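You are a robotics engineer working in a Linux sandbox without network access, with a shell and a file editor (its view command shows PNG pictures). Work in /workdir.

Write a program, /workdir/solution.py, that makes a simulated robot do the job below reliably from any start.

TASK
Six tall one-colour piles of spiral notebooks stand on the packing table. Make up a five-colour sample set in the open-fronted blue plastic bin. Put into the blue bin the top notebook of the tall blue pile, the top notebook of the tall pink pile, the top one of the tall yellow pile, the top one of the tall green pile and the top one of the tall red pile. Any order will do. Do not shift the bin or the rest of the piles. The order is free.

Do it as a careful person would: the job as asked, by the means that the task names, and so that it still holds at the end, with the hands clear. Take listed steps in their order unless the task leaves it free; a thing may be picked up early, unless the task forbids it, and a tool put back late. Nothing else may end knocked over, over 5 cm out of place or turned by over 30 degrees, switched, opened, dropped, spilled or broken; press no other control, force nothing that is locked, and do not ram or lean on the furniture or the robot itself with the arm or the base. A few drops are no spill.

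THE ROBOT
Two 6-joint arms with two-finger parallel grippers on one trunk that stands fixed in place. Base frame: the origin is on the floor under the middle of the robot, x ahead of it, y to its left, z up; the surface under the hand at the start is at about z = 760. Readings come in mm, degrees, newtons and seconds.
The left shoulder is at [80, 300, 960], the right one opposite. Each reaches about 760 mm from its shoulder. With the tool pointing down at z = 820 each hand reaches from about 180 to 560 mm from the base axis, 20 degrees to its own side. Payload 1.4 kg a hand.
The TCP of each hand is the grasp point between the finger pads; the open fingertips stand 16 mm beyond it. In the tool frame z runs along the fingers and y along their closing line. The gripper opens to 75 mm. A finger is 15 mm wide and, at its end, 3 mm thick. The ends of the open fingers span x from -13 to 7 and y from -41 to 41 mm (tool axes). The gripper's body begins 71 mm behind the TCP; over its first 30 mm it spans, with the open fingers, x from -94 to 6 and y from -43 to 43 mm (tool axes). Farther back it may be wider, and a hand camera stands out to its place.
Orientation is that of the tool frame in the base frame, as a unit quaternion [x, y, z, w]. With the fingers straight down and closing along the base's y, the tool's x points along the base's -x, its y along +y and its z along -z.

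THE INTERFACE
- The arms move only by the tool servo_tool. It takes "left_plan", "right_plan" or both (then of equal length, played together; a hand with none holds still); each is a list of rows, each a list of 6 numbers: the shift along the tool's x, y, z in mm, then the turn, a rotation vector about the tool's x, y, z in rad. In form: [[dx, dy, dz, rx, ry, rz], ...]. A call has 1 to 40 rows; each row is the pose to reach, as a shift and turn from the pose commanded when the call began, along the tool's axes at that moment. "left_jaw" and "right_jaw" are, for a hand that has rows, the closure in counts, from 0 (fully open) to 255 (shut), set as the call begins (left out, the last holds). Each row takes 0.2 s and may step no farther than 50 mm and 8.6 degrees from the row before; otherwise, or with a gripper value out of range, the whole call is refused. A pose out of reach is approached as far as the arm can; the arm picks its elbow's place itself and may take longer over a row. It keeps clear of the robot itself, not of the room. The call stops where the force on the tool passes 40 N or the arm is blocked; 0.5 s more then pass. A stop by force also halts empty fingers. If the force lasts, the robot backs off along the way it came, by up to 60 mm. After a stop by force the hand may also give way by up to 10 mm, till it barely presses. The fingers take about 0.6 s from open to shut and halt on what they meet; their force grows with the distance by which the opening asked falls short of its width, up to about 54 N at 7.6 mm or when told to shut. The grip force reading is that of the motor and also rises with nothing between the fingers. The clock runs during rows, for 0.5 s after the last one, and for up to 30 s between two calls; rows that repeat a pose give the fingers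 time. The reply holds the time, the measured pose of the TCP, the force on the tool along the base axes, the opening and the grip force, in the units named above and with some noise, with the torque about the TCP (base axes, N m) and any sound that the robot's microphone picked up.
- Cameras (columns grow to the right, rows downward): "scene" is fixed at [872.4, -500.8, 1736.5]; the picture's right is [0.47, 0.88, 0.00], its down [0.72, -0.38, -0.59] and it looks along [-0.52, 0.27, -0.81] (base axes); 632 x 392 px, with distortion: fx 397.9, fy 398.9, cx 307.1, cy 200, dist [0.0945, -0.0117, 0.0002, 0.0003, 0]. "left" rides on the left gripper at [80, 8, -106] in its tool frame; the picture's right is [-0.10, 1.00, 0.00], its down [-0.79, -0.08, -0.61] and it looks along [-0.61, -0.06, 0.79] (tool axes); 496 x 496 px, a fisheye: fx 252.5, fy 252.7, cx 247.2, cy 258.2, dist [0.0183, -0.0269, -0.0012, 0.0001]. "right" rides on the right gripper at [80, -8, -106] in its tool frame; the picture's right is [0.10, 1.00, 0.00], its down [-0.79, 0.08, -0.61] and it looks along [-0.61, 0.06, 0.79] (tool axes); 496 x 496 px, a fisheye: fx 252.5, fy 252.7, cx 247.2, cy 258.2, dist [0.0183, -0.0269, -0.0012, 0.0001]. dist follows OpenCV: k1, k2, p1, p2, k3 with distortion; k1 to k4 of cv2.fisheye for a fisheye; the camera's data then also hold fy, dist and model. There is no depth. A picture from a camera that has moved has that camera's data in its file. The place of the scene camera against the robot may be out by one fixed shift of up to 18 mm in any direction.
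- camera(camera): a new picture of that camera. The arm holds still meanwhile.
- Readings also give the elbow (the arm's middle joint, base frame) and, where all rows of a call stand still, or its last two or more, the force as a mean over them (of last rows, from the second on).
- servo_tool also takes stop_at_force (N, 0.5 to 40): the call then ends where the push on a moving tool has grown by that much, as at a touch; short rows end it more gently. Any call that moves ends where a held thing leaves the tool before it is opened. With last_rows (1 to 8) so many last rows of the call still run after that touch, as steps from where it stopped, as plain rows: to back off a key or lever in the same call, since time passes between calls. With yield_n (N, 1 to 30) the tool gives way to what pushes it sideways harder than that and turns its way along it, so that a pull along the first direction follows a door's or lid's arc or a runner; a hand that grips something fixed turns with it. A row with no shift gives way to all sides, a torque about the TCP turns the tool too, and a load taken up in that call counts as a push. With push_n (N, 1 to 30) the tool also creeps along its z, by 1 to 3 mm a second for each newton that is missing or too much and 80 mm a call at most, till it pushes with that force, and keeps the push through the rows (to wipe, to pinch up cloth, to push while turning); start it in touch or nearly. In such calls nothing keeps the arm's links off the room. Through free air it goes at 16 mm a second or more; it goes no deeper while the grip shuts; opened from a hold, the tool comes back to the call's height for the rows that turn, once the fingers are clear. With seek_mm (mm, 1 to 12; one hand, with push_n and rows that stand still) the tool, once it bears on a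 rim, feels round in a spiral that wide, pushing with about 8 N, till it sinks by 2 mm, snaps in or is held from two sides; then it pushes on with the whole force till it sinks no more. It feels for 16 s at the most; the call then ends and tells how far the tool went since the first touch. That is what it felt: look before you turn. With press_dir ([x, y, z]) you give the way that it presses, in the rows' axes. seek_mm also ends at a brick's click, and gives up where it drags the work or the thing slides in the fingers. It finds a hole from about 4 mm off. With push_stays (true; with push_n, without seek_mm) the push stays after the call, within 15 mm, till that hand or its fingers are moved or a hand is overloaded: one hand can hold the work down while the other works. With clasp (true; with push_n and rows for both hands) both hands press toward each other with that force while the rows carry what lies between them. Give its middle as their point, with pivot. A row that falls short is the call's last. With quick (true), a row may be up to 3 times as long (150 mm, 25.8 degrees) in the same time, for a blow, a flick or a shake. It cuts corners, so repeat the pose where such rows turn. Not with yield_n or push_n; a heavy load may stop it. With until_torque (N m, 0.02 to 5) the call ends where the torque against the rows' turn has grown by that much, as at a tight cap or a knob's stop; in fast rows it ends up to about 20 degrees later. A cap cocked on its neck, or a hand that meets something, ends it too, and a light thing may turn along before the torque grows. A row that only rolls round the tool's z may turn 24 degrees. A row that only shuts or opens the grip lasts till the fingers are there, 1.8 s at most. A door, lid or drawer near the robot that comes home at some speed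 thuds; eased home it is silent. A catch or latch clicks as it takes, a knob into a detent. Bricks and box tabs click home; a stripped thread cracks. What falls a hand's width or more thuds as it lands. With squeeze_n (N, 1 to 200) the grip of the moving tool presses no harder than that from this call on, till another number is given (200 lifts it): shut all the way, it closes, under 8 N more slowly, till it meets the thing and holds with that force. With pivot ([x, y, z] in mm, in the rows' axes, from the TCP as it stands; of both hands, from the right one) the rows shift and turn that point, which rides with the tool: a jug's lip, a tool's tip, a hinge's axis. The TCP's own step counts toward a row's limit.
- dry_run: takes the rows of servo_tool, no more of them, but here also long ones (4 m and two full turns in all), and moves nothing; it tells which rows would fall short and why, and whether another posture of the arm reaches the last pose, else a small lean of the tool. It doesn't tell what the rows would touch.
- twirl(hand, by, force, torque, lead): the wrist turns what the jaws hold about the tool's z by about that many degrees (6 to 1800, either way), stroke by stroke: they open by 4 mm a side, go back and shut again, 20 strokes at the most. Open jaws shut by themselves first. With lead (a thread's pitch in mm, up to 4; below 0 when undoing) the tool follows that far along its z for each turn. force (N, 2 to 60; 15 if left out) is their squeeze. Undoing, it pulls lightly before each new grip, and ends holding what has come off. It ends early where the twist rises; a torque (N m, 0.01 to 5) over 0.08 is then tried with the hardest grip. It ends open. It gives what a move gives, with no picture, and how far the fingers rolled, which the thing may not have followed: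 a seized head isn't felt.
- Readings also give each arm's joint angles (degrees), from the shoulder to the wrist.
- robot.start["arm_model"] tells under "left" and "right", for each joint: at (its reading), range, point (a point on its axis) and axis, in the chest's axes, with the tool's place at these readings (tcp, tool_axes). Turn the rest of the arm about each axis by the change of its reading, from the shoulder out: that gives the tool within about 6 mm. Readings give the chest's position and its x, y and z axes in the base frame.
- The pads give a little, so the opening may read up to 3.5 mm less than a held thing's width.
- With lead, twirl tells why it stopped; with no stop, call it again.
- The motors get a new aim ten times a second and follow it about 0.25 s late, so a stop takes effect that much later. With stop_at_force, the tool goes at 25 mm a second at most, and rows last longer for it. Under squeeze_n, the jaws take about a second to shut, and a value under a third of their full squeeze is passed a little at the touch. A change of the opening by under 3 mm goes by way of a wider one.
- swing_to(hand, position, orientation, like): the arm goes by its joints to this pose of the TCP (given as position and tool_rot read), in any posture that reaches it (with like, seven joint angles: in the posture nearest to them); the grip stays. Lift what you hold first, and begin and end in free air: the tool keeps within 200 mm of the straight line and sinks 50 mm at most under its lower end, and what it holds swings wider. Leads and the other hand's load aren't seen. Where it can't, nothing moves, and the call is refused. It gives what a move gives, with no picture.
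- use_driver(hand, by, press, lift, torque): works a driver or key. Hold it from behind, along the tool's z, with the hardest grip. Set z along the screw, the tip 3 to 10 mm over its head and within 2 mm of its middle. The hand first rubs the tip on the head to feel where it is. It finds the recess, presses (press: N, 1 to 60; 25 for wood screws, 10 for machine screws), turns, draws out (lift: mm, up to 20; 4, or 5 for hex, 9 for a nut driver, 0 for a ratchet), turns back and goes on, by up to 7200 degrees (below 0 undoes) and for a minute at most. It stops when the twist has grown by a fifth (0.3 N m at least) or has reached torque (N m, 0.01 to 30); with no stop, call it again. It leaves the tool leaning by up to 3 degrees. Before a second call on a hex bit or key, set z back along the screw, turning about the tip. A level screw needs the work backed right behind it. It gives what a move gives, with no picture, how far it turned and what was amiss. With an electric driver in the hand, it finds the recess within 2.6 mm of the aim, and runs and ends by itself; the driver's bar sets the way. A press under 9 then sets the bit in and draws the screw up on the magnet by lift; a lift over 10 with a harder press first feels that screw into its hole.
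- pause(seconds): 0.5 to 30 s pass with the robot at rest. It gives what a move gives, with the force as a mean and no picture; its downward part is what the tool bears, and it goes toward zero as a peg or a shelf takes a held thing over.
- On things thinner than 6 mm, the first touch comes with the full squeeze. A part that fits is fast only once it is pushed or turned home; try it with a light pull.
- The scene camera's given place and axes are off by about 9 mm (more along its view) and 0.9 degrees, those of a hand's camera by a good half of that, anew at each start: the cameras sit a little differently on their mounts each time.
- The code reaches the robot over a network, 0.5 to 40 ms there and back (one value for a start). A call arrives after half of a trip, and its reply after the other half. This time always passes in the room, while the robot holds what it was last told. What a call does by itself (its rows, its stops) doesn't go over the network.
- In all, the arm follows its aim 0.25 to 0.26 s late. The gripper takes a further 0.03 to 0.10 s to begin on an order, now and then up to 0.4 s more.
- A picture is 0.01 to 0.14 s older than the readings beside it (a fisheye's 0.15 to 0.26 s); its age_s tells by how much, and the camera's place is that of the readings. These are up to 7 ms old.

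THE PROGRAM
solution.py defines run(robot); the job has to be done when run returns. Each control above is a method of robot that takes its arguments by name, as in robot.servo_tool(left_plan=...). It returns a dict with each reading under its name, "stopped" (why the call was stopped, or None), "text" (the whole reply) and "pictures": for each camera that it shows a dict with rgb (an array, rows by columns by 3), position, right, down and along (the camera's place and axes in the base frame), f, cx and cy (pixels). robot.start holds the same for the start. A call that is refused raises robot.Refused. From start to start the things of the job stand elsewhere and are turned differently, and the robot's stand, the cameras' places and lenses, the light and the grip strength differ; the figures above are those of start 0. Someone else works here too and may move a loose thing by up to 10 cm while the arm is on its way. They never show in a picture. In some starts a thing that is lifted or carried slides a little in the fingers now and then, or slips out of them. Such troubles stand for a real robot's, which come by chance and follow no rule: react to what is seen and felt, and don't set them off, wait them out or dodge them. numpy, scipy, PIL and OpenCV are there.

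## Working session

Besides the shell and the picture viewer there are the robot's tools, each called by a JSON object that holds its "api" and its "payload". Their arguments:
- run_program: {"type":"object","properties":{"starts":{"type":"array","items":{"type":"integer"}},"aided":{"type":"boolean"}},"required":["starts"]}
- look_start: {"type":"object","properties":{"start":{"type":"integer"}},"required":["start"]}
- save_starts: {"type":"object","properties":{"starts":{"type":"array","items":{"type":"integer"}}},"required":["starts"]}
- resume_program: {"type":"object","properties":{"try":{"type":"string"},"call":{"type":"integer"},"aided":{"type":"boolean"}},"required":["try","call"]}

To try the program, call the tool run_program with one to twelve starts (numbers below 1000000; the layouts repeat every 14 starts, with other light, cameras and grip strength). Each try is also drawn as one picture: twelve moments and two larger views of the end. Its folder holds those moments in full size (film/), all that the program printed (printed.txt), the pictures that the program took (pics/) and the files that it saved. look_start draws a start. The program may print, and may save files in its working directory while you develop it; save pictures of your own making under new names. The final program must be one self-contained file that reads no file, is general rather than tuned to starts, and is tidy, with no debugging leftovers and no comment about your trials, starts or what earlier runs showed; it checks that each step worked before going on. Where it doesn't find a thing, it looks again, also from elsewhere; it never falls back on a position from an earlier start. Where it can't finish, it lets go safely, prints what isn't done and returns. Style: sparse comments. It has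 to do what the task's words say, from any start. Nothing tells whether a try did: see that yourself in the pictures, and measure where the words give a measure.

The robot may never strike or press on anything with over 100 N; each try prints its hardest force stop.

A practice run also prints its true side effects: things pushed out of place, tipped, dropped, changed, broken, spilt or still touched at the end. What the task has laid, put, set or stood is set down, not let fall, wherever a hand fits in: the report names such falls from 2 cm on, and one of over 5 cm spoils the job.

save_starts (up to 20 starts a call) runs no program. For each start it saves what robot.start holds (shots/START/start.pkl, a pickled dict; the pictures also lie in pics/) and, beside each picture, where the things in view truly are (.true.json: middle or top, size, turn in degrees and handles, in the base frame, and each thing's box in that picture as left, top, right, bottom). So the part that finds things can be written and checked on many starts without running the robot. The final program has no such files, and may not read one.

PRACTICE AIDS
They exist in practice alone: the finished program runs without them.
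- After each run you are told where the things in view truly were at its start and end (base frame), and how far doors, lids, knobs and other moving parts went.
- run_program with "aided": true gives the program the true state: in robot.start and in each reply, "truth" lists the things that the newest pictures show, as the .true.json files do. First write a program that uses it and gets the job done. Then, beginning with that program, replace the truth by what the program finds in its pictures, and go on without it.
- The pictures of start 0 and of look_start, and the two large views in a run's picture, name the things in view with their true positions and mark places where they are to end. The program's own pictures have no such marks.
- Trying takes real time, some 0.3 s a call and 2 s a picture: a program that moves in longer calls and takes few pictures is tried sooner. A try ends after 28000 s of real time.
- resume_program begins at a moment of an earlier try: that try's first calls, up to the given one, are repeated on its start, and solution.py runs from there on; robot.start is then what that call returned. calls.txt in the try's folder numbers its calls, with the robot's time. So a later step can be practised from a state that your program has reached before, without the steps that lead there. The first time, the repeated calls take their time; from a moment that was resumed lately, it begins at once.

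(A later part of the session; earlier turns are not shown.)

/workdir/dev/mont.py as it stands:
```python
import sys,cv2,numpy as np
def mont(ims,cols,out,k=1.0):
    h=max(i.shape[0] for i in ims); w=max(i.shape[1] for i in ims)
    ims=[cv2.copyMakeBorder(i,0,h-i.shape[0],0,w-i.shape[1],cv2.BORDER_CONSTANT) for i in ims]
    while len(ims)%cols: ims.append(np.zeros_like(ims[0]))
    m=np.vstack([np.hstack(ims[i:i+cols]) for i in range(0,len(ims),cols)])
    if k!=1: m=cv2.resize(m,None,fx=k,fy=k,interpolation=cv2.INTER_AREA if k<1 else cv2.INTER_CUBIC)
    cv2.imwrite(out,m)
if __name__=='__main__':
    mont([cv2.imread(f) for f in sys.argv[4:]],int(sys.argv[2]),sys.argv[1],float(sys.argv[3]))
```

View /workdir/tmp/a.png

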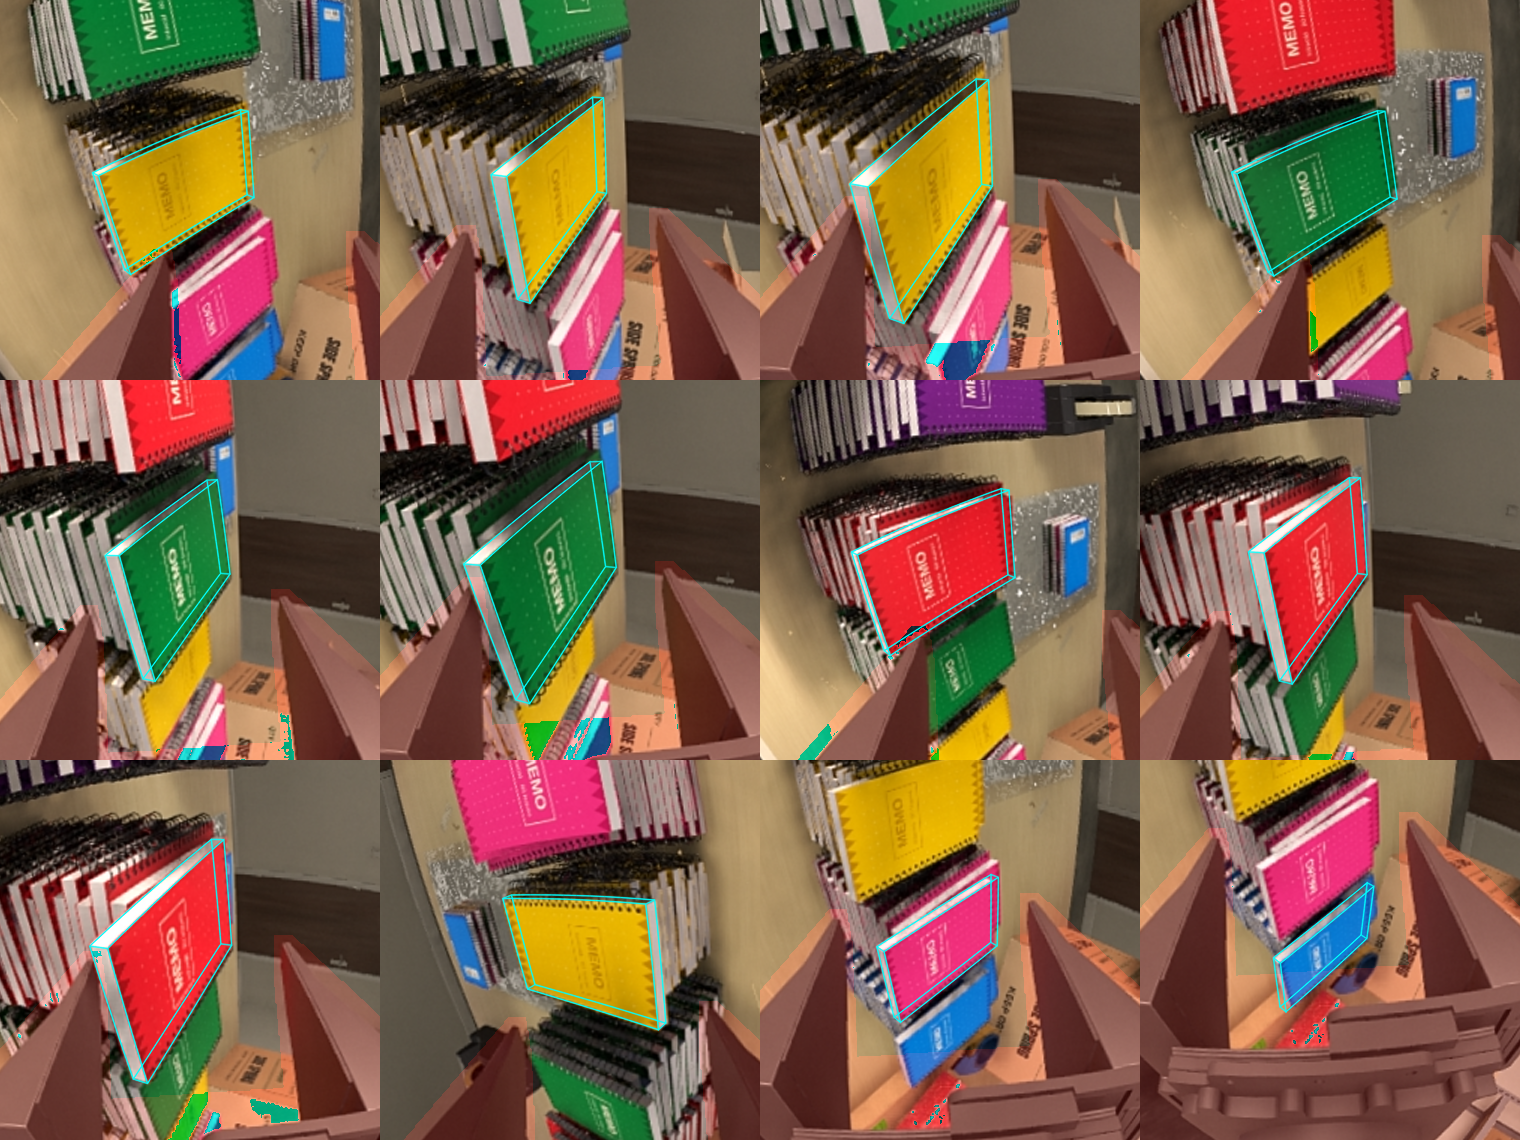

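View /workdir/tmp/b.png

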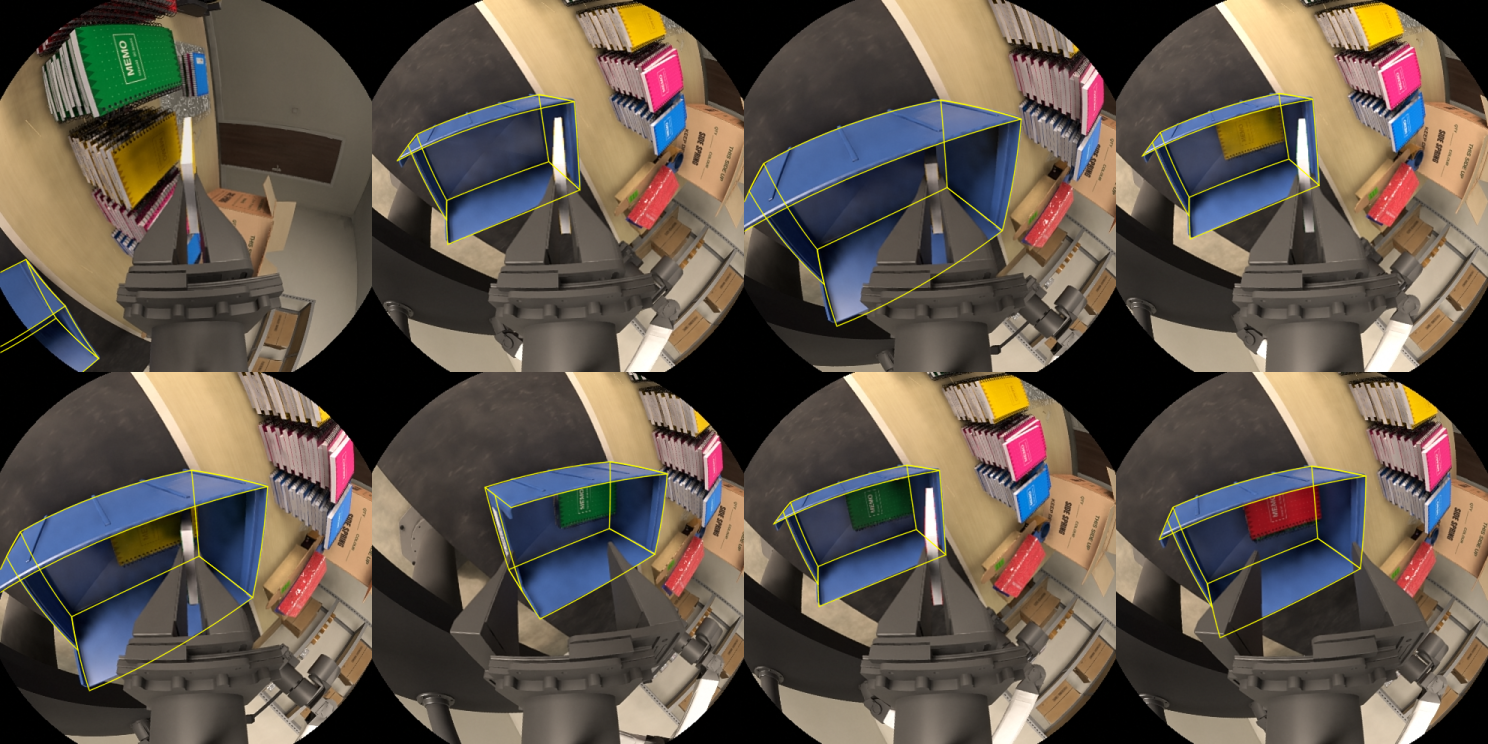

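```bash
cd /workdir; ls; ls dev runs; cat dev/kin.py dev/cam.py
```

```text
dev
pics
runs
shots
solution.py
start0
tmp
dev:
arm0.py
cam.py
e1.py
e2.py
kin.py
mont.py
see.py
t1.py
t10.py
t2.py
t3.py
t4.py
t5.py
t6.py
t7.py
t8.py
t9.py
util.py

runs:
002_start3
003_start3
004_start3
005_start3
006_start3
import numpy as np
import cv2
from scipy.spatial.transform import Rotation as Rot

UP = np.array([0.0, 0.0, 1.0])


def unit(v):
    return np.asarray(v, float) / np.linalg.norm(v)


def turn(axis, deg):
    return Rot.from_rotvec(unit(axis) * np.radians(deg)).as_matrix()


def pose(R, p):
    T = np.eye(4)
    T[:3, :3], T[:3, 3] = R, p
    return T


def shift(x=0.0, y=0.0, z=0.0):
    return pose(np.eye(3), [x, y, z])


def inv(T):
    return pose(T[:3, :3].T, -T[:3, :3].T @ T[:3, 3])


def apply(T, pts):
    return np.asarray(pts, float) @ T[:3, :3].T + T[:3, 3]


def six(T):
    return np.r_[T[:3, 3], Rot.from_matrix(T[:3, :3]).as_rotvec()]


def from_six(v):
    return pose(Rot.from_rotvec(v[3:]).as_matrix(), v[:3])


def gap(A, B):
    d = six(inv(A) @ B)
    return np.linalg.norm(d[:3]), np.degrees(np.linalg.norm(d[3:]))


class Kinematics:
    """Joints: yaw, upper arm from the vertical, elbow, wrist pitch, wrist side, roll (degrees)."""
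    UPPER, FORE, LINK, CRANK = 264.0, 252.2, 74.0, 13.8
    WRIST = np.array([-44.0, 0.0, -166.3])
    LOW = np.array([-140.0, -88, 2, -88, -88, -118])
    HIGH = np.array([140.0, 118, 175, 88, 88, 118])

    def __init__(self, side):
        self.foot = np.array([60.0, 300.0 if side == "left" else -300.0, 960.0])

    def frames(self, q):
        yaw = turn(UP, q[0])
        out, normal = yaw[:, 0], yaw[:, 1]

        def along(deg):
            return out * np.sin(np.radians(deg)) + UP * np.cos(np.radians(deg))

        shoulder = self.foot + 20 * out
        elbow = shoulder + self.UPPER * along(q[1])
        pitch = elbow + self.FORE * along(q[1] + q[2] - self.CRANK)
        link = along(q[1] + q[2] + q[3])
        wrist = pitch + self.LINK * link
        across = np.cross(normal, link)
        R = turn(across, q[4]) @ np.c_[across, normal, link] @ turn(UP, q[5])
        return shoulder, elbow, pitch, wrist, across, pose(R, wrist - R @ self.WRIST)

    def forward(self, q):
        return self.frames(q)[-1]

    def inverse(self, T):
        R = T[:3, :3]
        w = apply(T, self.WRIST) - self.foot
        yaw = np.arctan2(w[1], w[0])
        out = np.array([np.cos(yaw), np.sin(yaw), 0.0])
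        normal = np.cross(UP, out)
        total = np.arctan2(R[:, 2] @ out, R[2, 2]) % (2 * np.pi)
        link = out * np.sin(total) + UP * np.cos(total)
        side = -np.degrees(np.arcsin(np.clip(R[:, 2] @ normal, -1, 1)))
        across = np.cross(normal, link)
        roll = np.degrees(np.arctan2(-across @ R[:, 1], across @ R[:, 0]))
        d = w - 20 * out - self.LINK * link
        r = np.linalg.norm(d)
        c = (r * r - self.UPPER ** 2 - self.FORE ** 2) / (2 * self.UPPER * self.FORE)
        if abs(c) > 1:
            return None
        bend = np.arccos(c)
        upper = np.arctan2(d @ out, d[2]) - np.arctan2(self.FORE * np.sin(bend), self.UPPER + self.FORE * c)
        upper, elbow = np.degrees(upper), np.degrees(bend) + self.CRANK
        return np.array([np.degrees(yaw), upper, elbow, np.degrees(total) - upper - elbow, side, roll])

    def margin(self, T):
        """Degrees left to the nearest joint limit or to the stretched elbow."""
        q = self.inverse(T)
        if q is None:
            return -90.0
        return min((q - self.LOW).min(), (self.HIGH - q).min(), q[2] - self.CRANK - 15)


def tool_axes(heading, pitch, side):
    """Fingers point along heading and down by pitch; the camera is on the left for side = 1."""
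    h = np.array([np.cos(np.radians(heading)), np.sin(np.radians(heading)), 0.0])
    z = h * np.cos(np.radians(pitch)) - UP * np.sin(np.radians(pitch))
    x = side * np.cross(UP, h)
    return np.c_[x, np.cross(z, x), z]


def reading(reply, side):
    return pose(Rot.from_quat(reply[side + "_tool_rot"]).as_matrix(), reply[side + "_position"])


class View:
    """One picture with its lens; `T` takes camera coordinates to the base frame."""

    def __init__(self, pic):
        self.rgb = np.ascontiguousarray(pic["rgb"])
        u, _, vt = np.linalg.svd(np.c_[pic["right"], pic["down"], pic["along"]])
        self.T = pose(u @ vt, pic["position"])
        self.f = np.array([pic["f"], pic.get("fy", pic["f"])])
        self.c = np.array([pic["cx"], pic["cy"]])
        self.dist = np.array(pic.get("dist", np.zeros(5)), float)
        self.fisheye = pic.get("model") == "fisheye"
        self.free = np.ones(self.rgb.shape[:2], np.float32)
        self.K = np.array([[self.f[0], 0, self.c[0]], [0, self.f[1], self.c[1]], [0, 0, 1]])

    def pixels(self, p):
        """Pixels of points given in camera coordinates."""
        x, y, z = p[..., 0], p[..., 1], p[..., 2]
        k = self.dist
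        if self.fisheye:
            r = np.maximum(np.hypot(x, y), 1e-9)
            t = np.arctan2(r, z)
            t2 = np.minimum(t * t, 2.0)
            s = t * (1 + t2 * (k[0] + t2 * (k[1] + t2 * (k[2] + t2 * k[3])))) / r
            return np.stack([x * s, y * s], -1) * self.f + self.c
        x, y = x / np.maximum(z, 1e-3), y / np.maximum(z, 1e-3)
        r2 = np.minimum(x * x + y * y, 2.0)
        s = 1 + r2 * (k[0] + r2 * (k[1] + r2 * k[4]))
        return np.stack([x * s + 2 * k[2] * x * y + k[3] * (r2 + 2 * x * x),
                         y * s + k[2] * (r2 + 2 * y * y) + 2 * k[3] * x * y], -1) * self.f + self.c

    def project(self, pts):
        return self.pixels(apply(inv(self.T), pts))

    def rays(self, uv):
        """Unit rays through pixels, in camera coordinates."""
        uv = np.asarray(uv, float).reshape(-1, 2)
        if self.fisheye:
            d = (uv - self.c) / self.f
            r = np.maximum(np.linalg.norm(d, axis=1), 1e-9)
            t = np.linspace(0, 1.4, 300)
            k = self.dist
            t = np.interp(r, t * (1 + k[0] * t ** 2 + k[1] * t ** 4 + k[2] * t ** 6 + k[3] * t ** 8), t)
            return np.c_[d * (np.sin(t) / r)[:, None], np.cos(t)]
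        d = np.c_[cv2.undistortPoints(uv[:, None], self.K, self.dist)[:, 0], np.ones(len(uv))]
        return d / np.linalg.norm(d, axis=1)[:, None]

    def on_level(self, uv, z):
        d = self.rays(uv) @ self.T[:3, :3].T
        return self.T[:3, 3] + d * ((z - self.T[2, 3]) / np.minimum(d[:, 2], -1e-3))[:, None]
```

```bash
cd /workdir; cat dev/see.py
```

```text
def sample(image, uv):
    flat = uv.reshape(-1, uv.shape[-2], 2).astype(np.float32)
    return cv2.remap(image, flat, None, cv2.INTER_LINEAR).reshape(uv.shape[:-1] + image.shape[2:])


def blur(image, sigma):
    return cv2.GaussianBlur(image.astype(np.float32), (0, 0), sigma)


def gradients(image):
    return cv2.Sobel(image, -1, 1, 0) / 8, cv2.Sobel(image, -1, 0, 1) / 8


def tint(view, hue, core, rim):
    """How strongly each pixel shows this hue: fully within `core` degrees, not at all past `rim`."""
    r, g, b = np.moveaxis(blur(view.rgb, 0.5), -1, 0)
    u, v = r - (g + b) / 2, 0.866 * (g - b)
    off = np.abs((np.degrees(np.arctan2(v, u)) - hue + 180) % 360 - 180)
    return (np.hypot(u, v) * np.clip((rim - off) / (rim - core), 0, 1)).astype(np.float32)


def along_lines(lines, spacing):
    points, directions = [], []
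    for a, b in np.array(lines, float):
        n = max(2, int(np.linalg.norm(b - a) / spacing))
        points.append(a + (b - a) * ((np.arange(n) + 0.5) / n)[:, None])
        directions.append(np.tile(unit(b - a), (n, 1)))
    return np.vstack(points), np.vstack(directions)


def with_normals(view, T, points, directions):
    """Pixels and image normals of edge points; T takes them to camera coordinates."""
    uv = view.pixels(apply(T, points))
    t = view.pixels(apply(T, points + directions)) - uv
    return uv, t[:, ::-1] * [1, -1] / np.maximum(np.linalg.norm(t, axis=1, keepdims=True), 1e-9)


def flow(view, T, points):
    """Pixel motion of points for each mm and degree that their frame T moves."""
    base = view.pixels(apply(T, points))
    steps = np.diag([1, 1, 1] + [np.radians(1)] * 3) * 0.1
    return np.stack([(view.pixels(apply(T @ from_six(s), points)) - base) * 10 for s in steps], -1)


def moved(T, step):
    return T @ from_six(np.r_[step[:3], np.radians(step[3:])])


def offset(A, B):
    d = six(inv(A) @ B)
    return np.r_[d[:3], np.degrees(d[3:])]


def solve_step(J, residual, weight, drift, spread):
    """One Gauss-Newton step with a prior; `drift` is how far the pose has left the prior."""
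    stiff = 1 / np.square(spread)
    H = (J.T * weight) @ J + np.diag(stiff)
    return np.linalg.solve(H, (J.T * weight) @ residual - stiff * drift)


def nearest_edge(response, uv, normals, reach):
    """Signed distance to the best edge along each normal, and its strength."""
    o = np.arange(-reach, reach + 0.01, 0.25)
    r = response(uv[:, None] + o[:, None] * normals[:, None], normals[:, None])
    j = (r * np.exp(-0.5 * (o / reach) ** 2)).argmax(1)
    return o[j], r[np.arange(len(j)), j] * (np.abs(o[j]) < reach)


class HandCamera:
    """Keeps the camera's true place on the gripper, found from the outline of the open fingers."""
    OUTER = [(4.7, 40.3, 16), (5.3, 44.6, -11.2), (6.3, 59.9, -51)]
    PAD_NEAR = [(4.3, 37.5, 16), (5.9, 40.6, -56)]
    PAD_FAR = [(-10.1, 37.4, 10.5), (-49.4, 39.8, -34.2)]

    def __init__(self, picture, tool):
        self.given = inv(tool) @ View(picture).T
        self.mount = self.given
        self.edges = []
        lines = np.array([self.OUTER[:2], self.OUTER[1:], self.PAD_NEAR, self.PAD_FAR])
        self.points, self.directions = along_lines(np.r_[lines, lines * [1, -1, 1]], 3.0)

    def response(self, uv, n):
        each = [np.linalg.norm(sample(gx, uv) * n[..., :1] + sample(gy, uv) * n[..., 1:], axis=-1)
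                for gx, gy in self.edges]
        return np.mean(np.sqrt(np.minimum(each, 1.0)), 0) ** 2

    def calibrate(self, view):
        self.edges.append(gradients(blur(np.sqrt(view.rgb + 8.0), 1.0)))
        T0 = inv(self.given)
        _, n = with_normals(view, T0, self.points, self.directions)
        grid = np.mgrid[-10.5:11:1.5, -10.5:11:1.5, -22:23:2.0].reshape(3, -1).T
        uv = view.pixels(apply(T0, self.points) + grid[:, None])
        T = shift(*grid[np.sqrt(self.response(uv, n[None])).mean(1).argmax()]) @ T0
        for reach in (4, 3, 2, 2, 2, 2):
            uv, n = with_normals(view, T, self.points, self.directions)
            miss, strength = nearest_edge(self.response, uv, n, reach)
            weight = np.minimum(strength / 0.3, 1) ** 2 / (1 + (miss / 0.8) ** 2)
            J = np.einsum("ni,nij->nj", n, flow(view, T, self.points))
            T = moved(T, solve_step(J, miss, weight, offset(T0, T), [8, 8, 8, 0.3, 0.3, 0.3]))
        self.mount = inv(T)

    def view(self, picture, tool, opening):
        view = View(picture)
        if opening > 74 and len(self.edges) < 5:
            self.calibrate(view)
        view.T = tool @ self.mount
        y, seen = opening / 2, inv(self.mount)
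        finger = np.array([(5, y - 1, 17), (5, y + 4, 17), (-10, y - 1, 12), (-65, y, -55), (7, y + 28, -58),
                           (7, y, -64), (-20, y + 28, -101)])
        body = np.array([(7, s * 62, z) for s in (-1, 1) for z in (-62, -85, -125)] + [(7, 0, -62), (0, 0, -150)])
        hidden = np.zeros(view.rgb.shape[:2], np.uint8)
        for part in (finger, finger * [1, -1, 1], body):
            cv2.fillConvexPoly(hidden, cv2.convexHull(view.pixels(apply(seen, part)).astype(np.int32)), 1)
        rows, columns = np.indices(hidden.shape)
        hidden[np.hypot(columns - view.c[0], rows - view.c[1]) > 1.07 * view.f[0]] = 1
        view.free = 1.0 - cv2.dilate(hidden, np.ones((5, 5), np.uint8)).astype(np.float32)
        return view


# A notebook's frame: x from the label end to the far end, y away from the spiral, origin on the cover.
BOOK_LOW, BOOK_HIGH = np.array([-62.5, -35.0, -8.0]), np.array([62.5, 41.0, 0.0])
LENGTH, THICK = 125.0, 8.0
HUES = {"blue": (205, 8, 18), "pink": (333, 8, 18), "yellow": (52, 9, 20), "green": (136, 18, 45),
        "red": (358, 8, 18)}


def cover_print(colour):
    """Colour strength of a cover at 4 px a mm; rows run along y and columns along x."""
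    art = np.ones((304, 500), np.float32)
    ink = 0.7 if colour == "yellow" else 0.2

    def px(x, y):
        return int(round(4 * (x + 62.5))), int(round(4 * (y + 35)))

    for y in np.arange(-35, 40, 7.6):
        for end in (-1, 1):
            tooth = [px(62.5 * end, y), px(54.5 * end, y + 3.8), px(62.5 * end, y + 7.6)]
            cv2.fillConvexPoly(art, np.array(tooth), 0.72)
    for x in np.arange(-56.5, 58, 6.27):
        cv2.circle(art, px(x, -30.7), 5, 0.05, -1)
        cv2.line(art, px(x, -30.7), px(x + 1, -35), 0.15, 4)
    cv2.rectangle(art, px(-26, -18), px(0, 31), ink, 3)
    for low, high, density in ((px(-21.8, -11), px(-13.2, 23.5), 0.5), (px(-7.6, -13), px(-4.6, 25.5), 0.3)):
        cv2.rectangle(art, low, high, 1 - density * (1 - ink), -1)
    return blur(art, 1.5)


def fit_notebook(view, colour, guess, spread, scales=(3.0, 2.0, 1.2, 0.8)):
    """Aligns a drawn notebook with the picture; gives its pose and how well the two agree (0 to 1)."""
    art, camera = cover_print(colour), inv(view.T)
    corners = np.array([(x, y, 0) for x in (-62.5, 0, 62.5) for y in (-35, 41)])
    uv = view.project(apply(guess, corners))
    zoom = min(1.0, np.ptp(uv, axis=0).max() / 110)
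    low = np.maximum(uv.min(0) - 26 * zoom, 0).astype(int)
    high = np.minimum(uv.max(0) + 26 * zoom, view.rgb.shape[1::-1]).astype(int)
    if (high - low).min() < 16 or np.ptp(uv, axis=0).max() > 330:
        return guess, 0.0
    window = np.s_[low[1]:high[1], low[0]:high[0]]
    seen, free = tint(view, *HUES[colour])[window], view.free[window]
    fine = np.stack(np.meshgrid(*[np.arange(a, b, 0.5) - 0.25 for a, b in zip(low, high)]), -1)
    rays = view.rays(fine).reshape(fine.shape[:2] + (3,)).astype(np.float32)

    def halve(image):
        return cv2.resize(image.astype(np.float32), seen.shape[::-1], interpolation=cv2.INTER_AREA)

    def draw(T):
        eye = inv(camera @ T).astype(np.float32)
        d = rays @ eye[:3, :3].T + 1e-9
        a, b = (BOOK_LOW - eye[:3, 3]).astype(np.float32) / d, (BOOK_HIGH - eye[:3, 3]).astype(np.float32) / d
        enter, leave = np.minimum(a, b).max(-1), np.maximum(a, b).min(-1)
        hit = (enter < leave) & (enter > 0)
        spot = np.clip(eye[:3, 3] + d * np.where(hit, enter, np.abs(b[..., 2]))[..., None], BOOK_LOW, BOOK_HIGH)
        cover = hit & (spot[..., 2] > -0.01)
        shade = cover * sample(art, np.clip(4 * (spot[..., :2] - BOOK_LOW[:2]) - 0.5, 0, [499, 303]))
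        return halve(shade), halve(hit), halve(spot)

    T, score = guess, 0.0
    for scale in scales:
        sigma = max(0.7, scale * zoom)
        target = blur(seen, np.sqrt(sigma ** 2 - 0.4))
        for _ in range(4):
            shade, solid, spot = draw(T)
            distance = cv2.distanceTransform((solid < 0.5).astype(np.uint8), cv2.DIST_L2, 3)
            use = (distance < 1 + sigma) & (free > 0.5)
            if (use & (shade > 0.5)).sum() < 150:
                return T, 0.0
            outside = (distance > 1.5 * sigma) * free
            behind = blur(seen * outside, 2 * sigma) / np.maximum(blur(outside, 2 * sigma), 1e-3)
            behind = np.minimum(behind, np.median(seen[shade > 0.5])) * (1 - solid)
            light = [blur(shade * k, sigma) for k in (1, spot[..., 0] / 60, spot[..., 1] / 40)]
            light.append(blur(solid, sigma))
            A, rest = np.stack([k[use] for k in light], 1), (target - blur(behind, sigma))[use]
            gain = np.linalg.solve(A.T @ A + np.diag([1e-3, 1, 1, 0.02 * len(A)]), A.T @ rest)
            if gain[0] < 12:
                return T, 0.0
            model = sum(g * k for g, k in zip(gain, light)) + blur(behind, sigma)
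            error = (target - model)[use] / gain[0]
            slope = np.stack([g[use] for g in gradients(model.astype(np.float32))], 1) / gain[0]
            J = -np.einsum("ni,nij->nj", slope, flow(view, camera @ T, spot[use]))
            weight = 1 / (1 + (error / (0.35 if scale > 1.5 else 0.15)) ** 2) / (0.3 * sigma) ** 2
            T = moved(T, 1.3 * solve_step(J, error, weight, offset(guess, T), spread))
        detail = [(k - blur(k, 4 * sigma))[use] for k in (target, model)]
        score = np.corrcoef(*detail)[0, 1] * min(1.0, 1.3 * (solid * free).sum() / solid.sum())
    return T, float(score)


def notebook_places(view, colour, centre, radius, heights, headings, count):
    """The likeliest level poses of a cover, from the picture laid flat at each height."""
    step, size = 2.5, int(2 * (radius + 85) / 2.5)
    art = np.pad(cv2.resize(cover_print(colour), (50, 30), interpolation=cv2.INTER_AREA), 3)
    art = blur(art, 0.8)
    seen = tint(view, *HUES[colour]) * view.free
    grid = (np.indices((size, size))[::-1].transpose(1, 2, 0) - (size - 1) / 2) * step
    found = []
    for heading in headings:
        for z in heights:
            T = pose(turn(UP, heading), [centre[0], centre[1], z])
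            flat = blur(sample(seen, view.project(apply(T, np.dstack([grid, 0 * grid[..., 0]])))), 0.8)
            match = cv2.matchTemplate(flat, art, cv2.TM_CCOEFF_NORMED)
            match *= np.clip(cv2.matchTemplate(flat, art, cv2.TM_CCORR) / art.sum() / 70, 0, 1)
            peaks = (match == cv2.dilate(match, np.ones((9, 9), np.uint8))) & (match > 0.3)
            for row, column in np.argwhere(peaks):
                x, y = grid[row, column] + (np.array(art.shape[::-1]) - 1) / 2 * step
                found.append((match[row, column], T @ shift(x, y - 3, 0)))
    best = []
    for score, T in sorted(found, key=lambda f: -f[0]):
        if all(gap(T, other)[0] > 14 or gap(T, other)[1] > 25 for _, other in best):
            best.append((score, T))
            if len(best) == count:
                break
    return best


# The bin's frame: x from the open front to the back wall, origin under the middle of its floor.
BIN_LONG, BIN_WIDE, BIN_TALL, BIN_LIP, BIN_FLOOR = 116.5, 73.5, 125.0, 65.0, 4.0
BIN_HUE = (224, 9, 17)


def bin_walls():
    a, b, h = BIN_LONG, BIN_WIDE, BIN_TALL
    walls = [[(-a, s * b, 0), (a, s * b, 0), (a, s * b, h), (-a, s * b, h)] for s in (-1, 1)]
    walls += [[(x, -b, 0), (x, b, 0), (x, b, z), (x, -b, z)] for x, z in ((a, h), (-a, BIN_LIP))]
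    return np.array(walls + [[(-a, -b, 0), (a, -b, 0), (a, b, 0), (-a, b, 0)]], float)


def bin_outline(view, T):
    walls = bin_walls()
    t = np.linspace(0, 1, 8, endpoint=False)[:, None]
    rims = walls[:, :, None] + (np.roll(walls, -1, 1) - walls)[:, :, None] * t
    mask = np.zeros(view.rgb.shape[:2], np.uint8)
    for rim in view.project(apply(T, rims.reshape(len(walls), -1, 3))):
        cv2.fillPoly(mask, [np.round(np.clip(rim, -2000, 2000) * 8).astype(np.int32)], 1, shift=3)
    return mask.astype(np.float32)


def bin_blue(view):
    bright = blur(view.rgb, 0.5).max(-1)
    return np.clip((tint(view, *BIN_HUE) / (bright + 25) - 0.07) / 0.18, 0, 1).astype(np.float32)


def bin_agreement(view, blue, T):
    """Share of the drawn bin that is blue, less the share of its surround that is blue too."""
    mask = bin_outline(view, T)
    if (mask * view.free).sum() < 400:
        return 0.0
    width = 2 * int(np.sqrt(mask.sum()) / 14) + 3
    ring = (cv2.dilate(mask, np.ones((width, width), np.uint8)) - mask) * view.free
    mask *= view.free
    return float((blue * mask).sum() / mask.sum() - (blue * ring).sum() / max(ring.sum(), 1))


def fit_bin(view, blue, guess, spread, reaches=(24, 18, 12, 8, 5, 4, 3, 3)):
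    """Draws the bin's outline onto the blue in the picture; gives its pose and the share of outline met."""
    walls = bin_walls()[:4]
    points, directions = along_lines([(w[i - 1], w[i]) for w in walls for i in range(4)], 5.0)
    points[:, 2] -= BIN_TALL / 2
    gx, gy = gradients(blur(blue, 1.0))
    clear = cv2.erode(view.free, np.ones((5, 5), np.uint8), borderValue=0)
    up, camera = shift(0, 0, BIN_TALL / 2), inv(view.T)
    T, met = guess @ up, 0.0

    def response(uv, n):
        return -(sample(gx, uv) * n[..., 0] + sample(gy, uv) * n[..., 1]) * sample(clear, uv)

    for reach in reaches:
        mask = bin_outline(view, T @ inv(up))
        uv, n = with_normals(view, camera @ T, points, directions)
        outward = sample(mask, uv - 2.5 * n) - sample(mask, uv + 2.5 * n)
        use = (np.abs(outward) > 0.8) & (sample(clear, uv) > 0.99)
        if use.sum() < 20:
            return guess, 0.0
        n = n[use] * np.sign(outward[use])[:, None]
        miss, strength = nearest_edge(response, uv[use], n, reach)
        weight = np.clip(strength / 0.15, 0, 1) / (1 + (miss / max(1.0, reach / 2.5)) ** 2) / max(2.0, reach / 2) ** 2
        J = np.einsum("ni,nij->nj", n, flow(view, camera @ T, points[use]))
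        T = moved(T, solve_step(J, miss, weight, offset(guess @ up, T), spread))
        met = np.mean((strength > 0.06) & (np.abs(miss) < 2))
    return T @ inv(up), float(met)


def find_bin(view, level, spread):
    """Looks for the bin all over a picture, standing at about this height."""
    blue = bin_blue(view)
    solid = cv2.morphologyEx((blue * view.free > 0.5).astype(np.uint8), cv2.MORPH_OPEN, np.ones((3, 3), np.uint8))
    _, _, stats, middles = cv2.connectedComponentsWithStats(cv2.dilate(solid, np.ones((7, 7), np.uint8)))
    best = None, 0.0
    for i in 1 + np.argsort(-stats[1:, cv2.CC_STAT_AREA])[:2]:
        x, y, _ = view.on_level(middles[i], level + BIN_TALL / 2)[0]
        if stats[i, cv2.CC_STAT_AREA] < 800 or np.hypot(x, y) > 900:
            continue
        for heading in range(0, 360, 30):
            T, _ = fit_bin(view, blue, pose(turn(UP, heading), [x, y, level]), spread)
            T, met = fit_bin(view, blue, pose(turn(UP, heading_of(T)), [T[0, 3], T[1, 3], level]), spread, (8, 5, 3, 3))
            score = met * bin_agreement(view, blue, T)
            if score > best[1]:
                best = T, score
    return best


def heading_of(T):
    return np.degrees(np.arctan2(T[1, 0], T[0, 0]))
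```

```bash
cd /workdir; cat dev/arm0.py dev/e2.py dev/util.py; cat dev/t5.py
```

```text
import pickle, time
np.set_printoptions(precision=1,suppress=True,linewidth=200)
LOG=[]
def keep(tag,r):
    LOG.append((tag,r)); 
def dump():
    pickle.dump(LOG,open('log.pkl','wb'))

class Arm:
    def __init__(self, robot, side):
        self.robot, self.side = robot, side
        self.kin = Kinematics(side)
        self.note(robot.start)
        self.aim = self.now.copy()
    def note(self, r):
        self.last = r
        self.now = reading(r, self.side)
        self.force = np.array(r[self.side+'_ft_force'])
        self.opening = r[self.side+'_finger_gap']
    def play(self, poses, jaw=None, **kw):
        for i in range(0,len(poses),40):
            part=poses[i:i+40]
            args={self.side+'_plan':[[float(x) for x in six(inv(self.aim)@T)] for T in part]}
            if jaw is not None: args[self.side+'_jaw']=jaw
            t=time.time()
            r=self.robot.servo_tool(**args,**kw)
            self.note(r); self.aim=part[-1]
            for k in r:
                if 'reach' in k: print(k,r[k])
            if r['stopped']:
                print('STOP',r['stopped']); self.aim=self.now.copy(); return False
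        return True
    def line(self, T, step=30, turn_=6, hold=0, **kw):
        d,a=gap(self.aim,T); n=max(1,int(np.ceil(max(d/step,a/turn_))))
        v=six(inv(self.aim)@T)
        return self.play([self.aim@from_six(v*(i+1)/n) for i in range(n)]+[T]*hold,**kw)
    def joints(self, T, **kw):
        a,b=self.kin.inverse(self.aim),self.kin.inverse(T)
        n=2
        while True:
            P=[self.kin.forward(a+(b-a)*i/n) for i in range(n+1)]
            g=np.array([gap(P[i],P[i+1]) for i in range(n)]).max(0)
            if g[0]<35 and g[1]<7: break
            n+=1
        return self.play(P[1:],**kw)
    def err(self,T):
        return np.r_[self.now[:3,3]-T[:3,3], np.degrees(Rot.from_matrix(self.now[:3,:3]@T[:3,:3].T).as_rotvec())]
    def settle(self,T,n=2):
        for i in range(n):
            e=self.err(T)
            self.line(pose(Rot.from_rotvec(-np.radians(e[3:])).as_matrix()@self.aim[:3,:3],self.aim[:3,3]-e[:3]))

    def look(self,tag,cam=None):
        r=self.robot.camera(camera=cam or self.side); r['now']=self.now.copy(); r['aim']=self.aim.copy(); r['last']=self.last; keep(tag,r); return r
def run(robot):
    th=robot.start['truth']
    nb=[t for t in th if t['name']=='spiral notebook' and t['centre'][0]<725]
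    nb.sort(key=lambda t:t['centre'][1])
    b=[t for t in th if t['name']=='parts bin'][0]
    a=Arm(robot,'left'); keep('start',robot.start)
    a.line(shift(0,0,100)@a.aim)
    f=unit(np.r_[np.array(b['handles'][0][:2])-b['centre'][:2],0]); h=-f
    hd=np.degrees(np.arctan2(h[1],h[0]))
    cs=1
    def to(T,joint=False,n=1):
        off=a.aim[:3,3]-a.now[:3,3]
        G=pose(T[:3,:3],T[:3,3]+np.clip(off,-5,5)*0)
        (a.joints if joint else a.line)(G)
        if n: a.settle(T,n)
    for i,(k,hf) in enumerate([(3,'steep'),(4,'drop')]):
        t=nb[k]; print('== notebook',k,hf)
        E=np.array(t['centre'])+[-62.5,3+15,-4]
        th_=25; R=tool_axes(0,th_,cs); z=R[:,2]; n=R[:,1]*np.sign(R[2,1])
        T=pose(R,E+z*(15-16)+n*(37.5-3))
        a.joints(pose(tool_axes(0,40,cs),T[:3,3]+[-20,0,100]),jaw=0); a.line(a.aim,hold=1); a.look(f'high{k}')
        to(shift(-35,0,15)@T); a.look(f'pre{k}')
        a.line(shift(35,0,-15)@a.aim,step=10); a.settle(T,1); a.look(f'in{k}')
        ph=np.radians(th_+4)
        E2=E+np.array([125-125*np.cos(ph),0,125*np.sin(ph)])
        T2=pose(R,E2+z*(15-16)+n*4)
        a.line(shift(*(T2[:3,3]-T[:3,3]))@a.aim,step=8)
        a.play([a.aim]*4,jaw=255); print('gap',a.opening,a.last['left_grip_force']); 
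        a.line(shift(-10,0,50)@a.aim,hold=1); print('gap',a.opening); r=a.look(f'held{k}')
        for u in r['truth']:
            if u['name']=='spiral notebook' and u['tilt']>10: print('  held',u, apply(inv(a.now),u['centre']))
        pit=60
        R=tool_axes(hd,pit,cs); z=R[:,2]; n=R[:,1]*np.sign(R[2,1])
        floor=763+9*i
        F=np.r_[b['centre'][:2],floor]+h*(20 if hf=='steep' else 75)+R[:,0]*15
        G=pose(R,F+UP*(35 if hf=='drop' else 3)+n*4-z*126)
        H=shift(0,0,-30*(hf=='drop'))@shift(0,0,130)@G; a.joints(H); a.settle(H,1); a.look(f'above{k}')
        a.line(shift(0,0,-115+30*(hf=='drop'))@a.aim,step=20); a.settle(shift(0,0,15)@G,1); a.line(shift(0,0,-15)@a.aim,step=8); print(a.err(G)); a.look(f'down{k}'); 
        if isinstance(hf,int):
            off=a.aim[:3,3]-a.now[:3,3]
            # half open and sleeve down
            a.play([a.aim@shift(0,0,0)]*2,jaw=200)
            a.line(a.aim@shift(0,0,12),step=6)
            P=[]
            for ph,s in [(52,30),(44,30),(36,30),(28,25),(20,15),(12,5),(5,-8)]:
                e=F+125*(-h*np.cos(np.radians(ph))+UP*np.sin(np.radians(ph)))
                tip=e+z*s
                if tip[2]<floor+hf: tip=tip-z*(floor+hf-tip[2])/-z[2]
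                P.append(pose(R,tip-z*16+n*37.5+off))
            a.play([a.aim]*3,jaw=0); 
            for j,p in enumerate(P):
                a.line(p,step=10)
                if j in(0,2,4,6): 
                    r=a.look(f'lay{k}_{j}')
                    print('  ',j,a.now[:3,3],a.force,[(u['centre'],u['tilt']) for u in r['truth'] if u['name']=='spiral notebook' and u['centre'][0]<600])
            a.line(a.aim@shift(0,0,-120))
        else:
            if hf=='steep':
                Q=turn(np.cross(UP,h),20); a.line(pose(Q,F-Q@F)@a.aim); r=a.look('x'); print([(u['centre'],u['tilt']) for u in r['truth'] if u['name']=='spiral notebook' and u['centre'][0]<600])
            a.play([a.aim]*5,jaw=0)
            a.line(a.aim@shift(0,0,-40))
        print([ (k_,v) for k_,v in a.last.items() if 'sound' in k_ or 'hear' in k_])
        r=a.look(f'after{k}')
        print('  ',[(u['centre'],u['tilt']) for u in r['truth'] if u['name'] in('spiral notebook','parts bin') and u['centre'][0]<600])
        a.line(pose(R,G[:3,3]+UP*70))
    dump()
import pickle, json, sys
from mont import mont
np.set_printoptions(precision=1,suppress=True,linewidth=200)
def box_edges(size):
    s=np.array(size)/2; E=[]
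    for ax in range(3):
        o=[i for i in range(3) if i!=ax]
        for a in (-1,1):
            for b in (-1,1):
                p=np.zeros(3); p[o[0]]=a*s[o[0]]; p[o[1]]=b*s[o[1]]; q=p.copy(); p[ax]=-s[ax]; q[ax]=s[ax]; E.append((p,q))
    return E
def draw(im,view,T,edges,col,k=1):
    for p,q in edges:
        uv=(view.project(apply(T,np.linspace(p,q,12)))+0.5)*k-0.5
        cv2.polylines(im,[np.round(np.clip(uv,-1e4,1e4)*16).astype(np.int32)],False,col,1,cv2.LINE_AA,4)
def big(view,k): return cv2.resize(view.rgb[:,:,::-1],None,fx=k,fy=k,interpolation=cv2.INTER_CUBIC)
def truthT(t): return pose(turn(UP,t['yaw']),t['centre'])
def loadpic(f):
    p=json.load(open(f+'.json')); p['rgb']=cv2.imread(f+'.png')[:,:,::-1].copy(); return p
BOOK_E=[(np.array(a)+[0,3,-4],np.array(b)+[0,3,-4]) for a,b in box_edges([125,76,8])]
def BIN_E(): return [(w[i-1],w[i]) for w in bin_walls()[:4] for i in range(4)]
def truth(i):
    th=json.load(open(f'../shots/{i}/pics/000_scene.true.json'))['things']
    b=[t for t in th if t['name']=='parts bin'][0]
    nb=[t for t in th if t['name']=='spiral notebook'][:5]
    B={c:pose(turn(UP,t['yaw']-90),np.array(t['centre'])+[0,0,4]) for c,t in zip(['blue','pink','yellow','red','green'],nb)}
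    return B,pose(turn(UP,b['yaw']+90),b['centre'][:2]+[760])
LAY=[0,1,2,3,5,6,7,8,9,10,12,13]
exec(open('kin.py').read()+open('cam.py').read()+open('util.py').read())
for i in [0,1,2,3,5,6,7,8,9,10,12,13]:
    th=json.load(open(f'../shots/{i}/pics/000_scene.true.json'))['things']
    b=[t for t in th if t['name']=='parts bin'][0]
    nb=[t for t in th if t['name']=='spiral notebook'][:5]
    nb=[nb[j] for j in (0,1,2,4,3)]
    f=unit(np.r_[np.array(b['handles'][0][:2])-b['centre'][:2],0])
    for side in ['left','right']:
        k=Kinematics(side)
        for cs in (1,-1):
            out=''; ok=False
            for pit in (25,35):
                pm=[]
                for t in nb:
                    hd=t['yaw']-90
                    R=tool_axes(hd,pit,cs); h=tool_axes(hd,0,cs)[:,2]
                    p=np.array(t['centre'])-h*48+R[:,0]*15+UP*28
                    pm.append(min(k.margin(pose(R,p+d)) for d in (0,-h*25+UP*10,UP*65)))
                out+=' '.join(f'{m:3.0f}' for m in pm)+' | '; ok|=max(pm)>5
            for d in (-1,1):
                best=[]
                for dl in (0,10,-10,20,-20):
                  for pit in (60,50,70,42):
                    h=f*d; hd=np.degrees(np.arctan2(h[1],h[0]))+dl
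                    R=tool_axes(hd,pit,cs); hh=tool_axes(hd,0,cs)[:,2]
                    F=np.r_[b['centre'][:2],765]+h*30+hh*60+R[:,0]*20
                    G=pose(R,F-R[:,2]*125)
                    R2=tool_axes(hd,min(pit,40),cs)
                    m=min(k.margin(G),k.margin(shift(0,0,40)@G),k.margin(pose(R2,F+UP*140-hh*20-R2[:,2]*125)),k.margin(pose(R,F-hh*110+UP*55+R[:,0]*20)))
                    best.append((min(m,12)-abs(dl)*.2-abs(pit-60)*.1,m,dl,pit))
                out+=' m%3.0f d%3d p%d ;'%max(best)[1:]
            if ok: print(f'{i:2d} {side[0]}{cs:+d}',out)
```

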